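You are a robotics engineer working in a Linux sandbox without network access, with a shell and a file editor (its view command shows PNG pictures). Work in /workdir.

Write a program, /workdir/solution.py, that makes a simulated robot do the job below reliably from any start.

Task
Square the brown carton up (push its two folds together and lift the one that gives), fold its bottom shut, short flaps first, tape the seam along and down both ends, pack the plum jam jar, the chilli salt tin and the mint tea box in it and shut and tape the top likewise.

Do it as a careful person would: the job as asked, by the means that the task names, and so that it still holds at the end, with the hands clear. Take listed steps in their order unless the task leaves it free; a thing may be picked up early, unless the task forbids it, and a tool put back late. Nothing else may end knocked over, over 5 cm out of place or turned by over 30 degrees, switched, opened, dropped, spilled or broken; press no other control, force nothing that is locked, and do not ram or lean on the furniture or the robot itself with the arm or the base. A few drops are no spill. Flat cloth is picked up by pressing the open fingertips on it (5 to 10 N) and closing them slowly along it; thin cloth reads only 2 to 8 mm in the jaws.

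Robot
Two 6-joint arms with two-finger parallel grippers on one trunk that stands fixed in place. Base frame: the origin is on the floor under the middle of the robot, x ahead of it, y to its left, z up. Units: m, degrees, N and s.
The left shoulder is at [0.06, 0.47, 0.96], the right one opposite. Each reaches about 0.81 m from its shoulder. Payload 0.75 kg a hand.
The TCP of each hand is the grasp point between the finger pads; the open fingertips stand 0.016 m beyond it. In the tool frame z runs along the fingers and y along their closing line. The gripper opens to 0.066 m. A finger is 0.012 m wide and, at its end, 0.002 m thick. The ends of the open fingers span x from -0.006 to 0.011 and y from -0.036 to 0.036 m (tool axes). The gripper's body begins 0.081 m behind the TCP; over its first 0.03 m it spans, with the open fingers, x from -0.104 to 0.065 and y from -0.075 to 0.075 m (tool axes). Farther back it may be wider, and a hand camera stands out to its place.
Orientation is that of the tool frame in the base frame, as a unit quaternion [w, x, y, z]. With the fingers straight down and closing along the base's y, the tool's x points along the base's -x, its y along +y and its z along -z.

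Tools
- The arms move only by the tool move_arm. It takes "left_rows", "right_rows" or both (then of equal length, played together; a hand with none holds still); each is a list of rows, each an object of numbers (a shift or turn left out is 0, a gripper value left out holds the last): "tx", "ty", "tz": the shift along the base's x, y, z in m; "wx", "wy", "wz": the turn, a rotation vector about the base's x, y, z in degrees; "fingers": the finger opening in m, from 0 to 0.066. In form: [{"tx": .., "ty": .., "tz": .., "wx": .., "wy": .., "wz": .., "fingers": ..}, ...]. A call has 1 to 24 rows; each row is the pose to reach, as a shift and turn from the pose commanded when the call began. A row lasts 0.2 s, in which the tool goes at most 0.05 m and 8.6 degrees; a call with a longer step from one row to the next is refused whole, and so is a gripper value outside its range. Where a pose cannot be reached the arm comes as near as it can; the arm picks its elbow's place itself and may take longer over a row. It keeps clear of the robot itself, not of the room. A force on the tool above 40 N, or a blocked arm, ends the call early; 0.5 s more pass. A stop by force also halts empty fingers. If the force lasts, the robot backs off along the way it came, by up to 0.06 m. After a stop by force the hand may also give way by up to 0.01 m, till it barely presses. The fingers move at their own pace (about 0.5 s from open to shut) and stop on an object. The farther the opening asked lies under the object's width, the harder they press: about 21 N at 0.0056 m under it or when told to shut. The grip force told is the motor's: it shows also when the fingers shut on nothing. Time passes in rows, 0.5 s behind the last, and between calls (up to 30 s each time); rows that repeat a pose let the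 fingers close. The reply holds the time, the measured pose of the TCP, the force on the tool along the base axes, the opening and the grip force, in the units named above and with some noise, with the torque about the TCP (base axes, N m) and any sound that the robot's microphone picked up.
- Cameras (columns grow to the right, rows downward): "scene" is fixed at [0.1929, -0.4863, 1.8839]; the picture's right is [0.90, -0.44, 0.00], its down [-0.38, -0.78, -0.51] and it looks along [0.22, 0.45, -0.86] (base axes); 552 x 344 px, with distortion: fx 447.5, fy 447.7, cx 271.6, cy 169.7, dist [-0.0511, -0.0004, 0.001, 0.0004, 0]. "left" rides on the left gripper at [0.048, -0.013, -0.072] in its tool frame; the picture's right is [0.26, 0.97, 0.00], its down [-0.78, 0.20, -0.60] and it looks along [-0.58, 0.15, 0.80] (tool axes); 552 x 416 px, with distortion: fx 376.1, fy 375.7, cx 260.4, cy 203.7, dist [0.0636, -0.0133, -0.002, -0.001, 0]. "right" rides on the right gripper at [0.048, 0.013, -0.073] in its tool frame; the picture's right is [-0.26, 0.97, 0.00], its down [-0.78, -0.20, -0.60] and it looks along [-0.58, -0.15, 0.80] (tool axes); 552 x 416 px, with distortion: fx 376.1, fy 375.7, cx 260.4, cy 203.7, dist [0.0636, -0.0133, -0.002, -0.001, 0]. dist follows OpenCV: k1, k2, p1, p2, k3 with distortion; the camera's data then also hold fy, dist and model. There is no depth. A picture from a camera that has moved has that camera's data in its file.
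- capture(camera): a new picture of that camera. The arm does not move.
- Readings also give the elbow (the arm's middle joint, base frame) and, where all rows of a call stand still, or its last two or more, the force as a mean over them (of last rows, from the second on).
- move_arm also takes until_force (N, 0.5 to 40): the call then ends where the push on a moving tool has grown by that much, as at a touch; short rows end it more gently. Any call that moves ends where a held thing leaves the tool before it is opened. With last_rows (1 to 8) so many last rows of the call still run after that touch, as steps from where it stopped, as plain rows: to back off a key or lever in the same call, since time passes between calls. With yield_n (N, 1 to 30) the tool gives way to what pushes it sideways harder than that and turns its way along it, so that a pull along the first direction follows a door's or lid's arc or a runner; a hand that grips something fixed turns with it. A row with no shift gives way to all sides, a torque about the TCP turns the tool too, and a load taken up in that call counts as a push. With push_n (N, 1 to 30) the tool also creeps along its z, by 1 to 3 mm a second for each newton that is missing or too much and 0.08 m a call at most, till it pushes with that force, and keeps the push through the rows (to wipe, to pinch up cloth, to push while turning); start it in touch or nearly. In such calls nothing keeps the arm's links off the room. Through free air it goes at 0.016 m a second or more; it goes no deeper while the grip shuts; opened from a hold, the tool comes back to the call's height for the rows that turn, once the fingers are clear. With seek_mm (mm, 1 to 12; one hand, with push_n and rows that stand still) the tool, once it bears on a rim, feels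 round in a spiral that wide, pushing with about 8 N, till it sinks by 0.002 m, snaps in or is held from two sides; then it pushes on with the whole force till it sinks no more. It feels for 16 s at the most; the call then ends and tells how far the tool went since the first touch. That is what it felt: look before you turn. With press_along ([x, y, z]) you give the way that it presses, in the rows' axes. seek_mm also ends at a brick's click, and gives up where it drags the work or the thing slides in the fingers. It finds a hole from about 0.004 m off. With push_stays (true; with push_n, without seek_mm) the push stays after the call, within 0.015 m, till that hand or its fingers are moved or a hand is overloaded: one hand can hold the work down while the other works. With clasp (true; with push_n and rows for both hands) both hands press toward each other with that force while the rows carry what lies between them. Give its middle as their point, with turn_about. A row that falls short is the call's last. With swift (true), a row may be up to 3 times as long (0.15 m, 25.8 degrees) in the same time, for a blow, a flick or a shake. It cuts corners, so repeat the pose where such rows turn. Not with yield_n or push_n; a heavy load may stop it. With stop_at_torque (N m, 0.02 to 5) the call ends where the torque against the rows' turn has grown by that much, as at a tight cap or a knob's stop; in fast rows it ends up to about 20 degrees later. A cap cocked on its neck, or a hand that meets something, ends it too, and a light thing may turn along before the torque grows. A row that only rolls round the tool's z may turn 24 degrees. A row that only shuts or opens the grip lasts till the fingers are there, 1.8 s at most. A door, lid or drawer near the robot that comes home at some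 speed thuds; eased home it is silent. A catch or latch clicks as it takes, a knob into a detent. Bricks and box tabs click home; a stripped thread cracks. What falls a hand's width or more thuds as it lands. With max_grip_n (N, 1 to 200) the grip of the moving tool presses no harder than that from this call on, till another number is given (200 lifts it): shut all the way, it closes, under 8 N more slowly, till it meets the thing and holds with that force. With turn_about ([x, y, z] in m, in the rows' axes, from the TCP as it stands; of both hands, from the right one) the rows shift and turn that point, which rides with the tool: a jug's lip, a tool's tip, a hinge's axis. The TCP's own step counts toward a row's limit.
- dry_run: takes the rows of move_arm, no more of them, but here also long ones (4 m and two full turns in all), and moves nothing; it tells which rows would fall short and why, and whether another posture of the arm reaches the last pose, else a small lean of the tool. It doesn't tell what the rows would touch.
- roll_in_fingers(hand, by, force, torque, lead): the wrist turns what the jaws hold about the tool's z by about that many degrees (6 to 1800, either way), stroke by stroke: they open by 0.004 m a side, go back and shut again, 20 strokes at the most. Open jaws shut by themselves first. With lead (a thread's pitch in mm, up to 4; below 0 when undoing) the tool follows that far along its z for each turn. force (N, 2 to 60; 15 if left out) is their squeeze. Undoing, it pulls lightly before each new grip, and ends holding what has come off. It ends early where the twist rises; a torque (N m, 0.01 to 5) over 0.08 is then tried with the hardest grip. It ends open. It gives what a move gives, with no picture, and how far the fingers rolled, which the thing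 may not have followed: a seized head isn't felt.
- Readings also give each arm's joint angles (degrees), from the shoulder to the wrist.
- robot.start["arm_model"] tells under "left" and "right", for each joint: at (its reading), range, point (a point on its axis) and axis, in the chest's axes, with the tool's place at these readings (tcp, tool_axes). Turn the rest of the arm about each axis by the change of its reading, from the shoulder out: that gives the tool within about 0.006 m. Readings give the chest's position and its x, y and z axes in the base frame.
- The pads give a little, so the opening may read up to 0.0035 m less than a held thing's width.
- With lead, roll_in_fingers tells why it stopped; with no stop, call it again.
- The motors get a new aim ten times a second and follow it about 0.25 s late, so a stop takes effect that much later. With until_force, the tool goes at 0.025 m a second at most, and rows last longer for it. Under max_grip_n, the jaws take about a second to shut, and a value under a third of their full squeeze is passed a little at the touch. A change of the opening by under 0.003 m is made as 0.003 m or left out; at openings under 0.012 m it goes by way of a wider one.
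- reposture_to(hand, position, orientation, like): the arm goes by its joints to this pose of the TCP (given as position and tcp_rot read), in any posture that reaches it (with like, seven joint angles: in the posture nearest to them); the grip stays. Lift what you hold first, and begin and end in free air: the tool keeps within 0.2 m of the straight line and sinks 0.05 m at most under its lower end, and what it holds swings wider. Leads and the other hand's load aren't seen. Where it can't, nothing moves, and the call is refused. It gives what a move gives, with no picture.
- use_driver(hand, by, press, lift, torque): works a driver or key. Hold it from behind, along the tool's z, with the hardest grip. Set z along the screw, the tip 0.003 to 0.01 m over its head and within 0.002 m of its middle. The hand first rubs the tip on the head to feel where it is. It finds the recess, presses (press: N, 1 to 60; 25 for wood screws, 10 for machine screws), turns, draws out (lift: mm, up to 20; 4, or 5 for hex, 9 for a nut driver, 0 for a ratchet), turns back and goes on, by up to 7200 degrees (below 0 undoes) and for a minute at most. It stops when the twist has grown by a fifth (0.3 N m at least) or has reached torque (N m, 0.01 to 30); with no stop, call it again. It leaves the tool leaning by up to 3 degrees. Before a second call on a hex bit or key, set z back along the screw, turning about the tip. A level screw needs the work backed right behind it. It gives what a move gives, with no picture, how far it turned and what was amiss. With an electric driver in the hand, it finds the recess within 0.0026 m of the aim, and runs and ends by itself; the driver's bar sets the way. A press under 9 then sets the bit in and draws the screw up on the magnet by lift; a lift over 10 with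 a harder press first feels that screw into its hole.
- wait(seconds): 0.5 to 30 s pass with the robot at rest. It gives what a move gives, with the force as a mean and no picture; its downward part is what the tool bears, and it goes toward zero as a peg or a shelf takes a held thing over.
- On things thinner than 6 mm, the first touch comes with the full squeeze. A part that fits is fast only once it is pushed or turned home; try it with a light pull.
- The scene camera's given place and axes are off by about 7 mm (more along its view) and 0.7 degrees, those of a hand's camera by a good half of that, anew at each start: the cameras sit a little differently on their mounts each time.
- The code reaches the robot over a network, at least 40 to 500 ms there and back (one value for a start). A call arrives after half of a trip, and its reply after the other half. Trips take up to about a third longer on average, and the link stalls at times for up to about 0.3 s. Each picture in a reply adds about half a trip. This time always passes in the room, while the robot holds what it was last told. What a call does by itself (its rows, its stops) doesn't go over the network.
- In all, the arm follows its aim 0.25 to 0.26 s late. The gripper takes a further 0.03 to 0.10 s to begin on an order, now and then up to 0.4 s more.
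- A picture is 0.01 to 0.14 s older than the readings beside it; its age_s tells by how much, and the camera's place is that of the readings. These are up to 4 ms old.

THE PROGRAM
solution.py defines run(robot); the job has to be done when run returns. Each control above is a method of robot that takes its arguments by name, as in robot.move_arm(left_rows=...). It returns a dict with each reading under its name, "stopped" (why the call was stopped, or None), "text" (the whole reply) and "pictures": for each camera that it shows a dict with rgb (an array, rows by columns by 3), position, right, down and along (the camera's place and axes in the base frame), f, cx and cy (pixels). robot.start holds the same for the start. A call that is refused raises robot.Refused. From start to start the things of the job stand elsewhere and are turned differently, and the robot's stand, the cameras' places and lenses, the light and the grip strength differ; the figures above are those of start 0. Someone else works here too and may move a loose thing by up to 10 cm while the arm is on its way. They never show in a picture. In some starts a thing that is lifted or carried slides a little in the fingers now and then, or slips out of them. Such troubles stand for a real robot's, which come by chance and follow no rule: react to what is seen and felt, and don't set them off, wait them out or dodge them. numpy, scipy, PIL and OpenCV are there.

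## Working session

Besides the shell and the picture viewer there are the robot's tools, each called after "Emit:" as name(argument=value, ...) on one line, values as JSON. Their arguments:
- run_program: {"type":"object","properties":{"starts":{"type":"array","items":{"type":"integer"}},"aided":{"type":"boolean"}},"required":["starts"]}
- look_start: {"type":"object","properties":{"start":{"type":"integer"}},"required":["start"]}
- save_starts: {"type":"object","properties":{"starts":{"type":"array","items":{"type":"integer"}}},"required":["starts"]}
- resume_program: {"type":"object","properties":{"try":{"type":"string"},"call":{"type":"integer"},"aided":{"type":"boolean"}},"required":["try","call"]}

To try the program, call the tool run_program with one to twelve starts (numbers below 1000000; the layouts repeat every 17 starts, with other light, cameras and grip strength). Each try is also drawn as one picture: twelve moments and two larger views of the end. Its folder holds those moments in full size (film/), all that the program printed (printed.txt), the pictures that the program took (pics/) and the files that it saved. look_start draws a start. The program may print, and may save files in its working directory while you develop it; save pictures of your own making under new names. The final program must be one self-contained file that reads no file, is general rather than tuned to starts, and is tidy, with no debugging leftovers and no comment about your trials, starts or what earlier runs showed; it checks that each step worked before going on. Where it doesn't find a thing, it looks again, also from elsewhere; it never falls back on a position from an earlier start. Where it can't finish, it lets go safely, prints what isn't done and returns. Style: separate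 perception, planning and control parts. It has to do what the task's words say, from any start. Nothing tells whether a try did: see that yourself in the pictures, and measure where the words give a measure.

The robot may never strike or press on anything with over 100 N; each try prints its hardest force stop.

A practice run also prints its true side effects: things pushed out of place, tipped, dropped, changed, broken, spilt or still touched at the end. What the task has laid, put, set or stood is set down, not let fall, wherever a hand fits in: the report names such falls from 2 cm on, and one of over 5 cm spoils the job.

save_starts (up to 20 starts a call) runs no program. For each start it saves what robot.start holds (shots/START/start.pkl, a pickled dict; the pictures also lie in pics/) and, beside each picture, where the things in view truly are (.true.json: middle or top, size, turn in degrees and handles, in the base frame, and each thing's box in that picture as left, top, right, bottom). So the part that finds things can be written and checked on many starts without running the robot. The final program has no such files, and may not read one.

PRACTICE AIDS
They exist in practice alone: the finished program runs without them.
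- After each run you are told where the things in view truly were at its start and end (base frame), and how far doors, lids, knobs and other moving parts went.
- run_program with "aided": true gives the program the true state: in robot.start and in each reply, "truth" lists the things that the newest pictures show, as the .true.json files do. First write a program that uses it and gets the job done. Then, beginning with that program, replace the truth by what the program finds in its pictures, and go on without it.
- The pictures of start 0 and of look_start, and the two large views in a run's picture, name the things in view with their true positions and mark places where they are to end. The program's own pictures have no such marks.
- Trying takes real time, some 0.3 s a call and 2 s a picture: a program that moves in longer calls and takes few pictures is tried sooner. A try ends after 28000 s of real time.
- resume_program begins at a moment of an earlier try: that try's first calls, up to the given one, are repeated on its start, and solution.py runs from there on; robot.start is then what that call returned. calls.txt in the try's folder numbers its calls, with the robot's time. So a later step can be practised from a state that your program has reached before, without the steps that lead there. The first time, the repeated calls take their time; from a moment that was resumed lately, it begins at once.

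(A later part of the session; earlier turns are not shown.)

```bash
    def approach_carton(self, hover):
        attitude = self.carton.attitude

        def look():
            self.see_carton()
            require(self.carton.attitude == attitude, "the carton does not lie as it did")

        self.approach(lambda: hover(self.carton), look)

    def survey(self):
        """Finds all things, and learns the errors of the arms and cameras from views of the flat carton."""
        self.gun = None
        self.travel(both(lambda hand: PARKED))
        for hand in SIDE:
            self.arms.reposture(hand, PARKED)
        flat, share = find_flat([self.eyes.view(SCENE)])
        if share < SURE:
            self.travel({LEFT: overlooking(LEFT, vec(0.4, 0.05, TABLE))})
            flat, share = find_flat(self.eyes.views([LEFT]))
        require(share > SURE, "the flat carton is not to be seen")
        views = []
        for hand in SIDE:
            for q in calibration_postures(hand, flat):
                self.travel({hand: q})
                views.append(self.eyes.view(hand))
            self.travel({hand: PARKED})
        scene = self.eyes.view(SCENE)
        again, share = fit_pose([scene], flat_shape, flat)
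        require(share > SURE and np.linalg.norm(again.centre - flat.centre) < 0.003, "the carton has been moved")
        self.eyes.errors, flat = calibrate(scene, views, again)
        for hand in SIDE:
            self.arms.set_errors(hand, self.eyes.errors[hand][6:12], self.eyes.errors[hand][12:] / 1000)
        self.cartons = [flat]
        self.things = {item: self.locate(item.name, lambda views, thing, _: find_standing(views, thing, 0.33),
                                         [Standing(vec(0.45, -0.27, TRAY + item.height), 0, item)], (), (RIGHT,))
                       for item in ITEMS}
        self.gun = self.locate("tape gun", lambda views, gun, _: find_gun(views, gun, 0.28, 60),
                               [Gun(vec(0.58, 0.32, GUN_HEIGHT), 0)], (), (LEFT,))


class Job(Bench):
    """The steps of the job. Each looks first at what is left to do, so that it can be tried again."""

    def __init__(self, robot):
        super().__init__(robot)
        self.gun_home, self.slots, self.carried = None, None, None

    # ---- The tape gun ----

    def take_gun(self):
        arms = self.arms
        self.approach(lambda: {LEFT: gun_hover(self.gun, gun_skew(self.gun))}, self.see_gun)
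        self.gun_home = self.gun_home or self.gun
        grasp = gun_grasp(self.gun, gun_skew(self.gun))
        arms.move(LEFT, shifted(grasp, 0.045 * Z))
        arms.settle(LEFT)
        arms.move(LEFT, grasp, speed=0.012)
        arms.settle(LEFT)
        arms.grip([LEFT], 0.0, max_grip_n=200)
        require(0.016 < arms.width(LEFT) < 0.028, "the fingers have missed the tape gun's handle")
        self.hold = Hold()
        arms.carry(LEFT, gun_load(self.hold))
        arms.shift({LEFT: 0.08 * Z}, speed=0.008)
        arms.shift({LEFT: 0.12 * Z}, speed=0.02)
        self.check_gun()

    def check_gun(self):
        require(self.arms.width(LEFT) > 0.016, "the tape gun has left the hand")
        hold, share = find_hold(self.eyes.views([LEFT], loads=False), self.arms.pose(LEFT), self.hold)
        if share > SURE:
            self.hold = hold
            self.arms.carry(LEFT, gun_load(hold))

    def put_gun(self, place):
        """Lays the gun down nose first; it swings back in the fingers as the handle sinks."""
        arms, skew = self.arms, gun_skew(place)
        middle = place.point(-0.14, 0.05, 0)
        place = Gun(middle + rz(skew) @ (place.centre - middle), place.yaw + skew)
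        end = gun_grasp(place)._replace(opening=0.0)
        self.travel({LEFT: shifted(end, place.axes @ vec(0.02, 0, 0.16))})
        arms.move(LEFT, shifted(end, place.axes @ vec(0.02, 0, 0.11)))
        arms.settle(LEFT)
        arms.move(LEFT, shifted(end, place.axes @ vec(0.008, 0, 0.05)), speed=0.008)
        arms.carry(LEFT, NO_LOAD._replace(weight=2.0))
        arms.move(LEFT, end, speed=0.006)
        arms.carry(LEFT, NO_LOAD)
        arms.move(LEFT, end)
        arms.grip([LEFT], 0.05)
        self.gun, self.hold = place, None
        arms.shift({LEFT: 0.05 * Z}, speed=0.012)
        arms.move(LEFT, gun_hover(place, 0))
        self.see_gun()

    # ---- Squaring the carton up and standing it bottom up ----

    def lay_out(self):
        """Drags the flat carton to where there is room to square it."""
        arms = self.arms
        for _ in range(5):
            place, crowded = squaring_place(self.carton, self.gun, self.things.values())
            if crowded and np.linalg.norm(self.gun.centre - GUN_REST.centre) > 0.03:
                self.take_gun()
                self.put_gun(GUN_REST)
                continue
            if np.abs(self.carton.centre - place.centre).max() < 0.013 and abs(wrap(self.carton.yaw)) < 5:
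                return
            self.approach_carton(lambda flat: raised(dragging(drag_stroke(flat, place))[0], 0.05))
            stroke = drag_stroke(self.carton, place)
            steps, press = dragging(stroke), both(lambda hand: -4 * Z)
            arms.follow([raised(steps[0], 0.008)])
            arms.follow(steps[:1], speed=0.005, push=press)
            self.expect(stroke[-1])
            arms.follow(steps[1:], speed=0.01, push=press)
            arms.shift(both(lambda hand: 0.005 * Z))
            arms.shift(both(lambda hand: 0.05 * Z))
            self.see_carton(spare=(LEFT, RIGHT))
        raise Trouble("the flat carton does not follow the fingers")

    def feel_table(self, flat):
        """Sets both hands' fingertips on the table beside the flat carton, which tells their true height."""
        arms = self.arms
        step = {LEFT: pinning(flat, 0.018, 0.001), RIGHT: shifted(hooking(flat, 2), flat.axes @ vec(0, -0.016, -0.001))}
        arms.follow([raised(step, 0.014)])
        arms.settle(LEFT, RIGHT)
        arms.follow([step], speed=0.005, push=both(lambda hand: -5 * Z))
        for hand in SIDE:
            arms.arm[hand].base = arms.arm[hand].base + arms.lack(hand)[2] * Z
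        arms.follow([{LEFT: pinning(flat, 0.012, 0.0075), RIGHT: step[RIGHT]}], speed=0.005)
        arms.settle(LEFT)

    def pin(self, flat):
        """Slides the left fingertips against the upper layer's edge and presses the lower layer down."""
        arms = self.arms
        for height in (0.0075, 0.009, 0.006):
            arms.move(LEFT, pinning(flat, 0.012, height), speed=0.005)
            arms.settle(LEFT)
            arms.move(LEFT, pinning(flat, -0.003, height), speed=0.004)
            arms.move(LEFT, pinning(flat, -0.003, 0.0045), push=-7 * Z)
            if abs(arms.lack(LEFT)[2]) < 0.002:
                return
            arms.move(LEFT, pinning(flat, -0.003, 0.014))
        raise Trouble("the left fingertips find no hold on the flat carton's lower layer")

    def square_up(self):
        arms = self.arms
        self.see_carton((), (LEFT, RIGHT))
        if self.carton.attitude == "flat":
            self.lay_out()
            self.approach_carton(lambda flat: raised({LEFT: pinning(flat, 0.018, 0), RIGHT: hooking(flat, 2)}, 0.06))
            flat = self.carton
            require(abs(flat.centre[0] - 0.47) < 0.025 and abs(flat.yaw) < 10, "the flat carton has been moved")
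            self.feel_table(flat)
            self.pin(flat)
            arms.move(RIGHT, hooking(flat, 2), speed=0.004, push=hook_push(flat, 0))
            flat = replace(flat, centre=flat.centre - arms.lack(RIGHT)[1] * Y)
            self.expect(opened(flat, 90))
            for start, end in zip((2, 8, 15, 30, 60), (8, 15, 30, 60, 90)):
                arms.move(RIGHT, *(hooking(flat, angle) for angle in np.linspace(start, end, 4)),
                          speed=0.007, push=hook_push(flat, end))
            arms.move(RIGHT, *(hooking(flat, angle) for angle in np.linspace(90, 135, 8)), speed=0.01, push=vec(0, 1, -3))
            arms.wait(13)
            arms.shift({LEFT: 0.005 * Z})
            arms.move(LEFT, pinning(flat, 0.016, 0.012), pinning(flat, 0.03, 0.08), speed=0.012)
            arms.move(RIGHT, *(hooking(flat, angle) for angle in np.linspace(135, 78, 8)), speed=0.012)
            arms.shift({RIGHT: vec(0, -0.02, 0.04)})
            self.see_carton(spare=(LEFT, RIGHT))
        require(self.carton.attitude == "lying" and abs(self.carton.shear) < 12, "the carton has not opened square")

    def stand_up(self):
        arms = self.arms
        self.see_carton(spare=(LEFT, RIGHT))
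        if self.carton.attitude == "lying":
            self.approach_carton(lambda carton: pinching(carton, 0, 0.05, 0.04))
            arms.follow([pinching(self.carton, 0, 0.05)], speed=0.015)
            arms.grip(SIDE, 0.0, max_grip_n=200)
            steps, stood = standing_up(self.carton)
            self.expect(stood)
            arms.follow(steps, speed=0.025)
            arms.follow([pinching(stood, 90, 0.0)], speed=0.008)
            arms.grip(SIDE, 0.04)
            arms.follow([pinching_from_above(stood, 0.04), raised(pinching_from_above(stood, 0.04), 0.04)])
            self.see_carton(spare=(LEFT, RIGHT))
        require(self.carton.attitude == "bottom up", "the carton does not stand")
        self.bring_to_work()

    def bring_to_work(self):
        """Carries the standing carton by its upright flaps to the work place."""
        arms = self.arms
        self.approach_carton(lambda carton: raised(pinching_from_above(carton, 0.04), 0.04))
        arms.follow([pinching_from_above(self.carton, 0.04)], speed=0.015)
        arms.grip(SIDE, 0.0, max_grip_n=200)
        steps = spinning(self.carton)
        self.expect(moved_to(self.carton, WORK, 1, self.carton.centre[2]))
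        arms.follow(steps, speed=0.02)
        arms.grip(SIDE, 0.04)
        arms.shift(both(lambda hand: 0.04 * Z))
        self.see_carton(spare=(LEFT, RIGHT))
        require(self.at_work(), "the carton is not at the work place")

    def at_work(self):
        return np.linalg.norm((self.carton.centre - WORK.centre)[:2]) < 0.03 and abs(self.carton.yaw - WORK.yaw) < 10

    # ---- Folding ----

    def fold_short_bottom(self):
        """Folds the short flaps so far in that they spring back to about level."""
        arms = self.arms
        self.approach_carton(lambda carton: raised(overfolding(carton, 0, 0.025), 0.04))
        carton = self.carton
        arms.follow([overfolding(carton, 0, 0.014)])
        self.cartons = [replace(carton, upper=(88, 88, 0, 0), play=(40, 40, 8, 8))]
        arms.follow([overfolding(carton, angle) for angle in np.linspace(0, 170, 12)], speed=0.02)
        arms.wait(6)
        arms.follow([overfolding(carton, angle) for angle in np.linspace(170, 70, 6)], speed=0.02)
        arms.follow([raised(overfolding(carton, 50), 0.07)])
        self.see_carton(spare=(LEFT, RIGHT))
        require(min(self.carton.upper[:2]) > 65, "the short flaps do not stay down")

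    def long_hover(self, carton, hand):
        return folding_long(carton, hand, min(carton.upper[LONG_FLAP[hand]], 40), 0.026)

    def shut_bottom(self):
        """Folds the long flaps from both sides at once, since the empty carton would slide."""
        arms = self.arms
        if max(self.carton.upper[2:]) < 25 and min(self.carton.upper[:2]) < 65:
            self.fold_short_bottom()
        self.approach_carton(lambda carton: both(lambda hand: shifted(self.long_hover(carton, hand), 0.04 * Z)))
        carton = self.carton
        arms.follow([both(lambda hand: self.long_hover(carton, hand))])
        arms.settle(LEFT, RIGHT)
        start = min(*carton.upper[2:], 40)
        self.cartons = [replace(carton, upper=(90, 90, 50, 50), play=(0, 0, 48, 48))]
        arms.follow([both(lambda hand: folding_long(carton, hand, angle)) for angle in np.linspace(start, 60, 6)],
                    speed=0.012)
        arms.follow([{LEFT: folding_long(carton, LEFT, 90, radius=0.052), RIGHT: barring(carton, -0.012, 0.02, -0.012)}],
                    speed=0.008, push={LEFT: -7 * Z, RIGHT: -4 * Z})
        self.lay_bar(carton)

    def shut_top(self):
        """The right hand holds the short flaps down till the inner long flap covers them."""
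        arms = self.arms
        straddle = max(self.carton.upper[2:]) < 25
        if straddle:
            self.tuck_short_top()
        carton = self.carton
        start = min(carton.upper[INNER], 40)
        self.travel({LEFT: shifted(self.long_hover(carton, LEFT), 0.03 * Z)})
        arms.move(LEFT, self.long_hover(carton, LEFT))
        arms.settle(LEFT)
        arms.move(LEFT, *(folding_long(carton, LEFT, angle, radius=np.interp(angle, [30, 60], [0.06, 0.04]))
                          for angle in np.linspace(start, 75, 9)), speed=0.012, push=-2 * Z)
        self.cartons = [replace(carton, upper=(90, 90, 50, carton.upper[OUTER]), play=(0, 0, 48, 48))]
        if straddle:
            arms.shift({RIGHT: carton.axes @ vec(0.012, -0.004, 0.04)}, speed=0.012)
            arms.move(RIGHT, shifted(arms.goal(RIGHT), carton.axes @ vec(0.04, -0.04, 0.075))._replace(opening=0.0))
        arms.move(LEFT, *(folding_long(carton, LEFT, angle, radius=0.052) for angle in (80, 90)), speed=0.012, push=-7 * Z)
        self.travel({RIGHT: shifted(self.long_hover(carton, RIGHT), 0.05 * Z)})
        arms.move(RIGHT, self.long_hover(carton, RIGHT))
        arms.settle(RIGHT)
        arms.move(RIGHT, *(folding_long(carton, RIGHT, angle)
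                           for angle in np.linspace(min(carton.upper[OUTER], 40), 60, 7)), speed=0.012)
        arms.move(RIGHT, barring(carton, -0.012, 0.02, -0.012), speed=0.008, push=-4 * Z)
        self.lay_bar(carton)

    def tuck_short_top(self):
        arms = self.arms

        def hover(carton):
            return tucking(carton, min(*carton.upper[:2], 40), 0.02)

        self.approach_carton(lambda carton: raised(hover(carton), 0.045))
        carton = self.carton
        arms.follow([hover(carton)])
        arms.settle(LEFT, RIGHT)
        self.cartons = [replace(carton, upper=(60, 60, *carton.upper[2:]), play=(48, 48, 8, 8))]
        arms.follow([tucking(carton, angle) for angle in np.linspace(min(*carton.upper[:2], 40), 104, 10)],
                    speed=0.012, push=both(lambda hand: -2 * Z))
        arms.follow([{LEFT: tucking(carton, 104, radius=0.04, along=-0.005)[LEFT], RIGHT: straddling(carton, 0.004)}],
                    speed=0.008, push={LEFT: -5 * Z, RIGHT: -3 * Z})
        arms.move(RIGHT, straddling(carton, 0.014), speed=0.005, push=-9 * Z)
        arms.shift({LEFT: carton.axes @ vec(0, 0.03, 0.03)})
        arms.shift({LEFT: carton.axes @ vec(0, 0.04, 0.07)})

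    def lay_bar(self, carton):
        """The right fingers take over both long flaps, and the left hand leaves."""
        arms = self.arms
        arms.move(RIGHT, barring(carton, -0.012), speed=0.008, push=carton.axes @ vec(-3, 0, -9))
        arms.shift({LEFT: 0.012 * Z})
        arms.shift({LEFT: carton.axes @ vec(-0.06, 0.03, 0.08)})
        arms.move(RIGHT, barring(carton, -0.012), push=-13 * Z)
        require(abs(arms.lack(RIGHT)[2]) < 0.012, "the long flaps do not go down")
        others, self.cartons = self.cartons, [replace(carton, upper=SHUT, play=(0, 0, 0, 0))]
        try:
            self.see_carton((LEFT,))
        except Trouble:
            self.cartons = others
            raise

    # ---- Taping ----

    def roll(self, stations, ahead=0.0, down=0.0, **options):
        """Takes the roller through (along, height, lean) stations, pushing ahead and down with so many newtons."""
        self.arms.move(LEFT, *(rolling(self.hold, self.carton, *station) for station in stations),
                       push=self.carton.axes @ vec(0, ahead, -down), **{"speed": 0.006, "turn": 4, **options})

    def roller(self):
        """How far along the seam, and how high above the top, the roller is."""
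        hand = self.arms.pose(LEFT)
        point = hand.p + hand.R @ self.hold.roller
        return (point - self.carton.centre) @ self.carton.axes[:, 1], point[2] - self.carton.top

    def tape_near_end(self):
        """Sticks the tape's end to the near wall and rolls up round the edge."""
        arms = self.arms
        self.travel({LEFT: rolling(self.hold, self.carton, -0.16, 0.04, 0)})
        self.check_gun()
        for force in (5, 6.5, 8):
            self.roll([(-0.155, 0.02, 0), (-0.135, -0.05, 0)], speed=0.025)
            arms.settle(LEFT)
            arms.heard = ""
            self.roll([(-WALL, -0.05, 0)], force)
            self.roll([(-WALL, -0.008, 0)], force, -1)
            self.roll([(-WALL, 0.002, 0)], 3, -2)
            self.roll([(-WALL, 0.021, 0)], 0, -2)
            if "rip" in arms.heard:
                break
        else:
            raise Trouble("the tape does not stick to the end wall")
        self.roll([(-0.104, 0.019, 0)], 2)
        self.roll([(-0.098, ROLLER, 0), (-0.088, ROLLER, 0)], 2, 8)
        require(self.roller()[0] > -0.104 and self.roller()[1] > 0.005, "the roller has not come onto the top")

    def tape_seam(self):
        """The right fingers make way for the roller, and come back behind it."""
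        arms, carton = self.arms, self.carton
        arms.shift({RIGHT: 0.008 * Z})
        arms.move(RIGHT, barring(carton, -0.02, 0.04, 0.035), barring(carton, -0.055, 0.045, 0.06), speed=0.02)
        self.roll([(0, ROLLER, 10), (0.04, ROLLER, 16), (0.075, ROLLER, 22)], 2, 8, speed=0.008)
        arms.move(RIGHT, barring(carton, -0.055, 0.02), speed=0.025)
        arms.move(RIGHT, barring(carton, -0.055), speed=0.008, push=-13 * Z)
        self.roll([(0.1, ROLLER, 28)], 2, 7)

    def tape_far_end(self):
        """Rolls round the far edge and down the wall, then tips the blade onto the tape."""
        arms = self.arms
        self.roll([(0.112, ROLLER, 35)], 2, 4)
        self.roll([(0.122, 0.008, 43), (0.128, 0.0, 52), (0.128, -0.008, 60)], 1, 1)
        for _ in range(3):
            along, height = self.roller()
            if along > WALL and height < -0.002:
                break
            arms.settle(LEFT)
        arms.heard = ""
        self.roll([(WALL, -0.008, 60)], -4.5)
        self.roll([(WALL, -0.048, 60)], -4.5, 1)
        for lean in (52, 44, 37, 30, 22):
            if "snap" in arms.heard:
                break
            self.roll([(WALL, -0.05, lean)], -3, turn=3)
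        cut = "snap" in arms.heard
        self.roll([(0.15, -0.05, 35)], speed=0.008)
        self.roll([(0.165, 0.04, 30)], speed=0.015)
        require(cut or "snap" in arms.heard, "the tape is not cut")

    def tape(self, rest):
        self.take_gun()
        self.tape_near_end()
        self.tape_seam()
        self.tape_far_end()
        self.arms.shift({RIGHT: 0.008 * Z})
        self.arms.shift({RIGHT: 0.06 * Z})
        self.put_gun(rest or self.gun_home)
        self.check_tape()

    def check_tape(self):
        carton = self.carton
        self.travel(both(lambda hand: inspecting(hand, carton)))
        self.see_carton()

    def close_bottom(self):
        self.shut_bottom()
        self.tape(GUN_REST)

    def close_top(self):
        self.shut_top()
        self.tape(None)

    # ---- Turning over and packing ----

    def turn_over(self):
        arms = self.arms
        self.see_carton(spare=(LEFT, RIGHT))
        if self.carton.attitude == "bottom up":
            self.step_aside(RIGHT)
            middle, yaw, _, slope = turning_over(self.carton)[0]
            hover = clasping(middle + 0.13 * Z, yaw, 0, slope, 0.04)
            arms.reposture(RIGHT, arms.posture(RIGHT, hover[RIGHT], flipped=True))
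            self.travel({LEFT: hover[LEFT]})
            self.see_carton()
            stages = turning_over(self.carton)
            arms.follow([clasping(*stages[0], 0.016)])
            arms.settle(LEFT, RIGHT)
            self.expect(Carton(vec(*WORK.centre[:2], MIDDLE_HEIGHT["upright"]), WORK.yaw, "upright", -self.carton.shear,
                               lower=SHUT, play=(8, 8, 8, 8)))
            for stage in stages:
                arms.follow([clasping(*stage, 0.001)], speed=0.008, turn=5,
                            push=both(lambda hand: -6 * SIDE[hand] * rz(stage[1]) @ Y))
            middle, yaw, turned, slope = stages[-1]
            arms.follow([clasping(middle, yaw, turned, slope, 0.012)], speed=0.005)
            arms.follow([clasping(middle + 0.065 * Z, yaw, turned, -25, 0.025),
                         clasping(middle + 0.17 * Z, yaw, turned, -30, 0.05)])
            arms.reposture(RIGHT, ASIDE)
            self.see_carton(spare=(LEFT, RIGHT))
        require(self.carton.attitude == "upright", "the carton has not turned over")

    def spread_flaps(self):
        """Bends the top flaps outwards, to make room for the hand."""
        arms = self.arms
        for walls in (SHORT_FLAP, LONG_FLAP):
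            self.approach_carton(lambda carton: raised(spreading(carton, walls, 17), 0.06))
            carton = self.carton
            arms.follow([spreading(carton, walls, 17)])
            self.cartons = [replace(carton, upper=tuple(-24 if wall in walls.values() else carton.upper[wall] for wall in range(4)),
                                    play=(24, 24, 24, 24))]
            arms.follow([spreading(carton, walls, angle) for angle in np.linspace(0, -65, 5)], speed=0.01)
            arms.follow([spreading(carton, walls, angle) for angle in np.linspace(-40, 0, 4)], speed=0.015)
            arms.shift(both(lambda hand: 0.06 * Z))
        self.step_aside(LEFT, RIGHT)
        self.see_carton((), (LEFT, RIGHT))
        require(max(self.carton.upper) < -8, "the top flaps do not stay spread")

    def pack(self, item):
        arms = self.arms
        self.slots = self.slots or share_slots(self.things.values())
        slot = self.slots[item]

        def grasp():
            thing = self.things[item]
            return thing_grasp(thing, slot.tilt, self.obstacles(but=thing))

        self.see_thing(item, ())
        self.approach(lambda: {RIGHT: shifted(grasp()[0], (0.116 - item.height) * Z)}, lambda: self.see_thing(item))
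        pose, yaw = grasp()
        arms.move(RIGHT, shifted(pose, 0.035 * Z))
        arms.settle(RIGHT)
        arms.move(RIGHT, pose, speed=0.012)
        arms.grip([RIGHT], 0.0, max_grip_n=item.grip)
        require(0.044 < arms.width(RIGHT) < 0.056, f"the fingers have missed the {item.name}")
        thing = self.things.pop(item)
        self.carried = thing
        arms.carry(RIGHT, thing_load(thing, pose))
        arms.shift({RIGHT: 0.08 * Z}, speed=0.015)

        def placing(height):
            turn = rz(self.carton.yaw + 90 - yaw)
            point = in_slot(self.carton, item, slot).centre + turn @ (pose.p - thing.centre)
            return Pose(point + height * Z, turn @ pose.R, 0.0)

        self.approach(lambda: {RIGHT: placing(0.17)}, lambda: self.see_carton((RIGHT,)))
        arms.move(RIGHT, placing(0.075), speed=0.025)
        arms.settle(RIGHT)
        arms.move(RIGHT, placing(0.012), speed=0.012)
        arms.carry(RIGHT, NO_LOAD)
        arms.move(RIGHT, placing(-0.001), speed=0.005)
        arms.grip([RIGHT], OPEN)
        self.carried = None
        arms.shift({RIGHT: 0.055 * Z}, speed=0.015)
        packed, share = find_standing([self.eyes.view(RIGHT)], in_slot(self.carton, item, slot), NEARBY)
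        arms.move(RIGHT, placing(0.17)._replace(opening=OPEN))
        require(share > SURE, f"the {item.name} is not to be seen in the carton")

    def finish(self):
        self.travel(both(lambda hand: PARKED))

    def steps(self):
        return [("finding the things", self.survey),
                ("squaring the carton up", self.square_up),
                ("standing it bottom up", self.stand_up),
                ("shutting and taping its bottom", self.close_bottom),
                ("turning it over", self.turn_over),
                ("spreading its top flaps", self.spread_flaps),
                *((f"packing the {item.name}", lambda item=item: self.pack(item)) for item in ITEMS),
                ("shutting and taping its top", self.close_top),
                ("taking the hands away", self.finish)]


def run(robot):
    job = Job(robot)
    for _, step in job.steps():
        step()
E
python3 - <<'E'
p='/workdir/src/d_planning2.py'; s=open(p).read()
s=s.replace('''# ---- Packing ----''','''def inspecting(hand, carton):
    """A pose from which a hand's camera sees its end wall of the shut carton, and the top."""
    side = SIDE[hand]
    R = carton.axes @ (rz(-55) if hand == LEFT else rz(90)) @ ry(-10) @ DOWN
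    return reachable(hand, looking(hand, carton.point(0, side * 0.09, 0.03), R, 0.24))


# ---- Packing ----''')
open(p,'w').write(s)
E
ls src
```

```text
a_geometry.py
b_models.py
c_perception.py
c_perception2.py
d_planning.py
d_planning2.py
e_control.py
f_job.py
```

```bash
cd /workdir; ls; wc -l src/*.py dev/*.py; cat src/a_geometry.py src/b_models.py
```

```text
dev
pics
runs
shots
solution.py
src
start0
tmp
   173 src/a_geometry.py
   168 src/b_models.py
   313 src/c_perception.py
   171 src/c_perception2.py
   121 src/d_planning.py
   249 src/d_planning2.py
   198 src/e_control.py
   571 src/f_job.py
    26 dev/ba.py
    32 dev/base0.py
   365 dev/bot.py
    60 dev/cal1.py
    25 dev/cal2.py
    26 dev/collect.py
    24 dev/design.py
    18 dev/ev.py
    16 dev/fit3.py
    20 dev/fitk.py
    23 dev/gunreach.py
    47 dev/kin.py
    45 dev/lib.py
    53 dev/load.py
     3 dev/m0.py
    43 dev/mock.py
    26 dev/mock2.py
    17 dev/mont.py
    24 dev/rec.py
    11 dev/t1.py
    11 dev/t2.py
    17 dev/t3.py
    31 dev/t4.py
     8 dev/t5.py
    25 dev/t6.py
    25 dev/t7.py
    18 dev/t8.py
    25 dev/vis.py
  3028 total
"""Square a flat carton up, tape its bottom, pack three things in it and tape its top.

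Parts: geometry, models of the things, perception, planning, control, and the job itself.
Units are metres, degrees and newtons; places are in the robot's base frame.
"""
from collections import namedtuple
from dataclasses import dataclass, replace
from itertools import permutations, product

import cv2
import numpy as np
from scipy.spatial import cKDTree
from scipy.spatial.transform import Rotation

# ======================================================================================
# Geometry
# ======================================================================================

X, Y, Z = np.eye(3)
LEFT, RIGHT = "left", "right"
SIDE = {LEFT: 1, RIGHT: -1}
DOWN = np.diag([-1.0, 1.0, -1.0])       # fingers down, closing along the base's y
TIP = 0.016                             # fingertips beyond the tool's centre point
OPEN = 0.066                            # widest opening of the fingers
UPPER_ARM, FOREARM, HAND = (0.06, 0.0, 0.3), 0.3, 0.1997
JOINT_LOW = np.array([-175, -104, 2, -175, -105, -175.0])
JOINT_HIGH = np.array([175, 70, 178, 175, 126, 175.0])

Pose = namedtuple("Pose", "p R opening")
Box = namedtuple("Box", "centre axes half")


class Trouble(Exception):
    """A step did not work."""


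class OutOfReach(Trouble):
    """An arm cannot take a pose."""


def vec(*values):
    return np.array(values, float)


def unit(v):
    return np.asarray(v, float) / np.linalg.norm(v)


def sind(angle):
    return np.sin(np.radians(angle))


def cosd(angle):
    return np.cos(np.radians(angle))


def wrap(angle, period=360.0):
    return (angle + period / 2) % period - period / 2


def heading(v):
    return np.degrees(np.arctan2(v[1], v[0]))


def rx(angle):
    c, s = cosd(angle), sind(angle)
    return np.array([[1, 0, 0], [0, c, -s], [0, s, c]])


def ry(angle):
    c, s = cosd(angle), sind(angle)
    return np.array([[c, 0, s], [0, 1, 0], [-s, 0, c]])


def rz(angle):
    c, s = cosd(angle), sind(angle)
    return np.array([[c, -s, 0], [s, c, 0], [0, 0, 1]])


def from_rotvec(turn):
    return Rotation.from_rotvec(np.radians(turn)).as_matrix()


def to_rotvec(R):
    return np.degrees(Rotation.from_matrix(R).as_rotvec())


def frame(z, x):
    """Axes with the given z and with x as near to the given one as can be."""
    z = unit(z)
    x = unit(x - (x @ z) * z)
    return np.column_stack([x, np.cross(z, x), z])


def at_tip(point, R, opening=0.0, finger=0):
    """Pose with the middle of the fingertips, or the tip of finger -1 or +1, at a point."""
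    return Pose(point - R @ vec(0, finger * opening / 2, TIP), R, opening)


def shifted(pose, shift):
    return pose._replace(p=pose.p + shift)


def between(a, b, share):
    turn = to_rotvec(b.R @ a.R.T)
    return Pose(a.p + (b.p - a.p) * share, from_rotvec(turn * share) @ a.R, b.opening)


def box_distance(points, box):
    """Distance of points from a box; negative inside."""
    beyond = np.abs((points - box.centre) @ box.axes) - box.half
    return np.linalg.norm(np.maximum(beyond, 0), axis=-1) + np.minimum(beyond.max(-1), 0)


def box_outline(low, high, spacing):
    """Points along the twelve edges of a box."""
    ticks = [np.linspace(a, b, int((b - a) / spacing) + 2) for a, b in zip(low, high)]
    grid = np.array(list(product(*ticks)))
    return grid[((grid == low) | (grid == high)).sum(1) >= 2]


def shoulder(hand):
    return vec(0.06, 0.47 * SIDE[hand], 0.96)


def chain(hand, q):
    """Place and axes of the tool, and a point and the axis of each joint."""
    side = SIDE[hand]
    waist = rz(-side * q[0])
    upper = waist @ ry(q[1])
    fore = upper @ ry(q[2])
    bent = fore @ rz(-side * q[3]) @ ry(q[4])
    elbow = shoulder(hand) + upper @ UPPER_ARM
    wrist = elbow + FOREARM * fore[:, 2]
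    points = np.array([shoulder(hand)] * 2 + [elbow] + [wrist] * 3)
    axes = np.array([-side * Z, waist[:, 1], waist[:, 1], -side * fore[:, 2], bent[:, 1], -side * bent[:, 2]])
    return wrist + HAND * bent[:, 2], bent @ rz(-side * q[5]), points, axes


def forward(hand, q, opening=None):
    return Pose(*chain(hand, q)[:2], opening)


def jacobian(hand, q):
    p, _, points, axes = chain(hand, q)
    return np.vstack([np.cross(axes, p - points).T, axes.T])


def postures(hand, pose):
    """The two sets of joint angles that give a pose, with the wrist bent either way."""
    side = SIDE[hand]
    wrist = pose.p - HAND * pose.R[:, 2] - shoulder(hand)
    upper = np.linalg.norm(UPPER_ARM)
    cosine = (wrist @ wrist - upper ** 2 - FOREARM ** 2) / (2 * upper * FOREARM)
    if abs(cosine) > 1:
        raise OutOfReach(f"the {hand} arm cannot reach {np.round(pose.p, 3)}")
    bend, kink = np.degrees(np.arccos(cosine)), heading(vec(UPPER_ARM[2], UPPER_ARM[0]))
    lift = heading(vec(wrist[2], np.hypot(*wrist[:2]))) - heading(vec(upper + FOREARM * cosine, FOREARM * sind(bend)))
    rest = (rz(heading(wrist)) @ ry(lift + bend)).T @ pose.R
    pitch = np.degrees(np.arccos(np.clip(rest[2, 2], -1, 1)))
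    twist, roll = heading(rest[:2, 2]), heading(vec(-rest[2, 0], rest[2, 1]))
    return [vec(-side * heading(wrist), lift - kink, bend + kink,
                wrap(-side * (twist + half)), sign * pitch, wrap(-side * (roll + half)))
            for sign, half in ((1, 0), (-1, 180))]


def nearest_posture(hand, pose, q):
    """Joint angles for a pose that follow on from the angles q."""
    return min((q + wrap(option - q) for option in postures(hand, pose)), key=lambda new: np.abs(new - q).sum())


def joint_margin(q):
    return min((q - JOINT_LOW).min(), (JOINT_HIGH - q).min())


# ======================================================================================
# Models of the robot's body and of the things
# ======================================================================================

TABLE = 0.74                            # height of the table top
BOARD = 0.0035                          # thickness of the card
FLAP = 0.075                            # from a flap's crease to its free edge
HALF_LONG, HALF_SHORT = 0.107, 0.077    # from the carton's middle to its walls
LONG_CREASE, SHORT_CREASE = 0.0485, 0.0445
FLAT_TOP = 0.752                        # upper face of the flat carton
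MIDDLE_HEIGHT = {"lying": 0.819, "bottom up": 0.864, "upright": 0.7905}
ROLLER = 0.012                          # radius of the tape gun's roller
TRAY = 0.744                            # floor of the tray that the things stand on
GUN_HEIGHT = 0.769                      # middle plane of the gun as it lies on the table

# A tint is how much redder than green, and greener than blue, a thing's top is than the table.
Item = namedtuple("Item", "name half height square grip tint")
ITEMS = (Item("plum jam jar", 0.025, 0.062, False, 15.0, (-0.04, 0.18)),
         Item("chilli salt tin", 0.0255, 0.052, False, 12.0, (0.18, 0.36)),
         Item("mint tea box", 0.026, 0.066, True, 8.0, (-0.49, 0.14)))

ROOM = [Box(vec(0.6, 0, TABLE - 0.05), np.eye(3), vec(0.6, 1.0, 0.05)),     # the table
        Box(vec(0, 0, 0.733), np.eye(3), vec(0.18, 0.6, 0.1))]              # the robot's deck


def finger_points():
    """Outline of one finger from its inner face, in tool axes."""
    return np.array([(x, y, z)
                     for z in np.arange(TIP, -0.079, -0.0078)
                     for x in np.linspace(np.interp(-z, [-TIP, 0.05], [-0.003, -0.028]),
                                          np.interp(-z, [-TIP, 0.035, 0.045], [0.006, 0.018, 0.028]), 3)
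                     for y in (np.interp(-z, [-TIP, 0.05], [0, 0.005]),
                               np.interp(-z, [-TIP, 0.028, 0.045], [0.002, 0.022, 0.026]))])


FINGER = finger_points()
HAND_PARTS = [box_outline(vec(*low), vec(*high), 0.014) for low, high in (
    ((-0.020, -0.078, -0.100), (0.020, 0.078, -0.078)),     # rail
    ((0.045, -0.034, -0.094), (0.066, 0.034, -0.072)),      # camera
    ((-0.120, -0.025, -0.143), (-0.065, 0.025, -0.098)),    # outrigger
    ((-0.065, -0.020, -0.110), (0.045, 0.020, -0.090)),     # bracket
    ((-0.030, -0.032, -0.215), (0.030, 0.032, -0.100)))]    # wrist
LINK = box_outline(vec(-0.03, -0.035, 0), vec(0.03, 0.035, 0.3), 0.03)

# The gun's axes: origin in the roller, x from the handle to the roller, y towards the roll.
GUN_ROLL = vec(-0.105, 0.06, 0)
GUN_BOXES = [Box(GUN_ROLL, np.eye(3), vec(0.048, 0.048, 0.029)),
             Box(vec(-0.23, 0.0335, 0), np.eye(3), vec(0.065, 0.012, 0.017)),
             Box(vec(-0.025, 0.008, 0), np.eye(3), vec(0.036, 0.018, 0.029))]
GUN_PARTS = [box_outline(box.centre - box.half, box.centre + box.half, 0.014) for box in GUN_BOXES]


def arm_parts(hand, q, opening, carried=()):
    """Convex sets of points that outline an arm and what it carries (given in tool axes)."""
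    p, R, joints, axes = chain(hand, q)
    finger = FINGER + opening / 2 * Y
    parts = [p + part @ R.T for part in (finger, finger * (1, -1, 1), *HAND_PARTS, *carried)]
    for start, end in ((joints[2], joints[3]), (joints[1], joints[2])):
        parts.append(start + LINK @ frame(end - start, np.cross(axes[1], end - start)).T)
    return parts


@dataclass(frozen=True)
class Thing:
    """Something that lies on the table, with its place and turn."""
    centre: np.ndarray
    yaw: float

    @property
    def axes(self):
        return rz(self.yaw)

    def point(self, *local):
        return self.centre + self.axes @ vec(*local)


@dataclass(frozen=True)
class Flat(Thing):
    """The flat carton, from the middle of its outline at table height: x along the tube, folds at y = +-0.18."""
    attitude = "flat"

    def boxes(self):
        return [Box(self.point(0, 0, 0.006), self.axes, vec(0.1235, 0.18, 0.006))]


@dataclass(frozen=True)
class Gun(Thing):
    """The tape gun on the table, from its roller."""

    def boxes(self):
        return [Box(self.point(*box.centre), self.axes, box.half) for box in GUN_BOXES]


@dataclass(frozen=True)
class Hold:
    """How the gun hangs in the left hand: where the fingers have its handle, and how far it has swung in them."""
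    along: float = -0.199
    depth: float = -0.005
    swing: float = 51.3

    @property
    def axes(self):
        """The gun's axes in the tool's."""
        return (ry(-self.swing) @ DOWN @ rz(180)).T

    @property
    def roller(self):
        return -self.axes @ vec(self.along, 0.0325, self.depth)


@dataclass(frozen=True)
class Standing(Thing):
    """One of the things to pack, from the middle of its top."""
    item: Item = None

    def boxes(self):
        half = vec(self.item.half, self.item.half, self.item.height / 2)
        return [Box(self.centre - half[2] * Z, self.axes, half)]


FAR, NEAR, INNER, OUTER = range(4)      # the walls at +y, -y, -x and +x of a standing carton


@dataclass(frozen=True)
class Carton(Thing):
    """The squared carton, from its middle. Standing, its seam runs along y; lying, its tube runs along x."""
    attitude: str = "lying"
    shear: float = 0.0                  # how far its corners are from square
    upper: tuple = (0, 0, 0, 0)         # how far each flap is folded in; when lying, those at -x
    lower: tuple = (0, 0, 0, 0)
    play: tuple = (0, 0, 0, 0)          # how far each upper flap may be from that angle

    @property
    def top(self):
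        """Outer face of the shut upper flaps."""
        return self.centre[2] + LONG_CREASE + 0.002

    def panels(self):
        """The four walls, the four upper flaps and the four lower flaps."""
        axes = self.axes @ ry(-90) if self.attitude == "lying" else self.axes
        across = vec(cosd(self.shear), -sind(self.shear), 0)
        walls = ((HALF_LONG * Y, across, HALF_SHORT, SHORT_CREASE), (-HALF_LONG * Y, -across, HALF_SHORT, SHORT_CREASE),
                 (-HALF_SHORT * across, Y, HALF_LONG, LONG_CREASE), (HALF_SHORT * across, -Y, HALF_LONG, LONG_CREASE))
        boxes = []

        def add(middle, along, up, half_width, half_height):
            boxes.append(Box(self.centre + axes @ middle, axes @ np.column_stack([along, up, np.cross(along, up)]),
                             vec(half_width, half_height, BOARD / 2)))

        for middle, along, half_width, crease in walls:
            add(middle, along, Z, half_width, crease)
        for end, angles in ((Z, self.upper), (-Z, self.lower)):
            for (middle, along, half_width, crease), angle in zip(walls, angles):
                up = end * cosd(angle) + np.cross(along, Z) * sind(angle)
                add(middle + crease * end + FLAP / 2 * up, along, up, half_width - 0.005, FLAP / 2)
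        return boxes

    boxes = panels

    def flap_point(self, wall, angle, radius, off=0.0, along=0.0):
        """Point by an upper flap at that angle: so far from its crease, off its outer face and along it."""
        out, reach, crease = ((Y, HALF_LONG, SHORT_CREASE), (-Y, HALF_LONG, SHORT_CREASE),
                              (-X, HALF_SHORT, LONG_CREASE), (X, HALF_SHORT, LONG_CREASE))[wall]
        return self.point(*(out * (reach - radius * sind(angle) + off * cosd(angle))
                            + Z * (crease + radius * cosd(angle) + off * sind(angle))
                            + (X if wall in (FAR, NEAR) else Y) * along))
```

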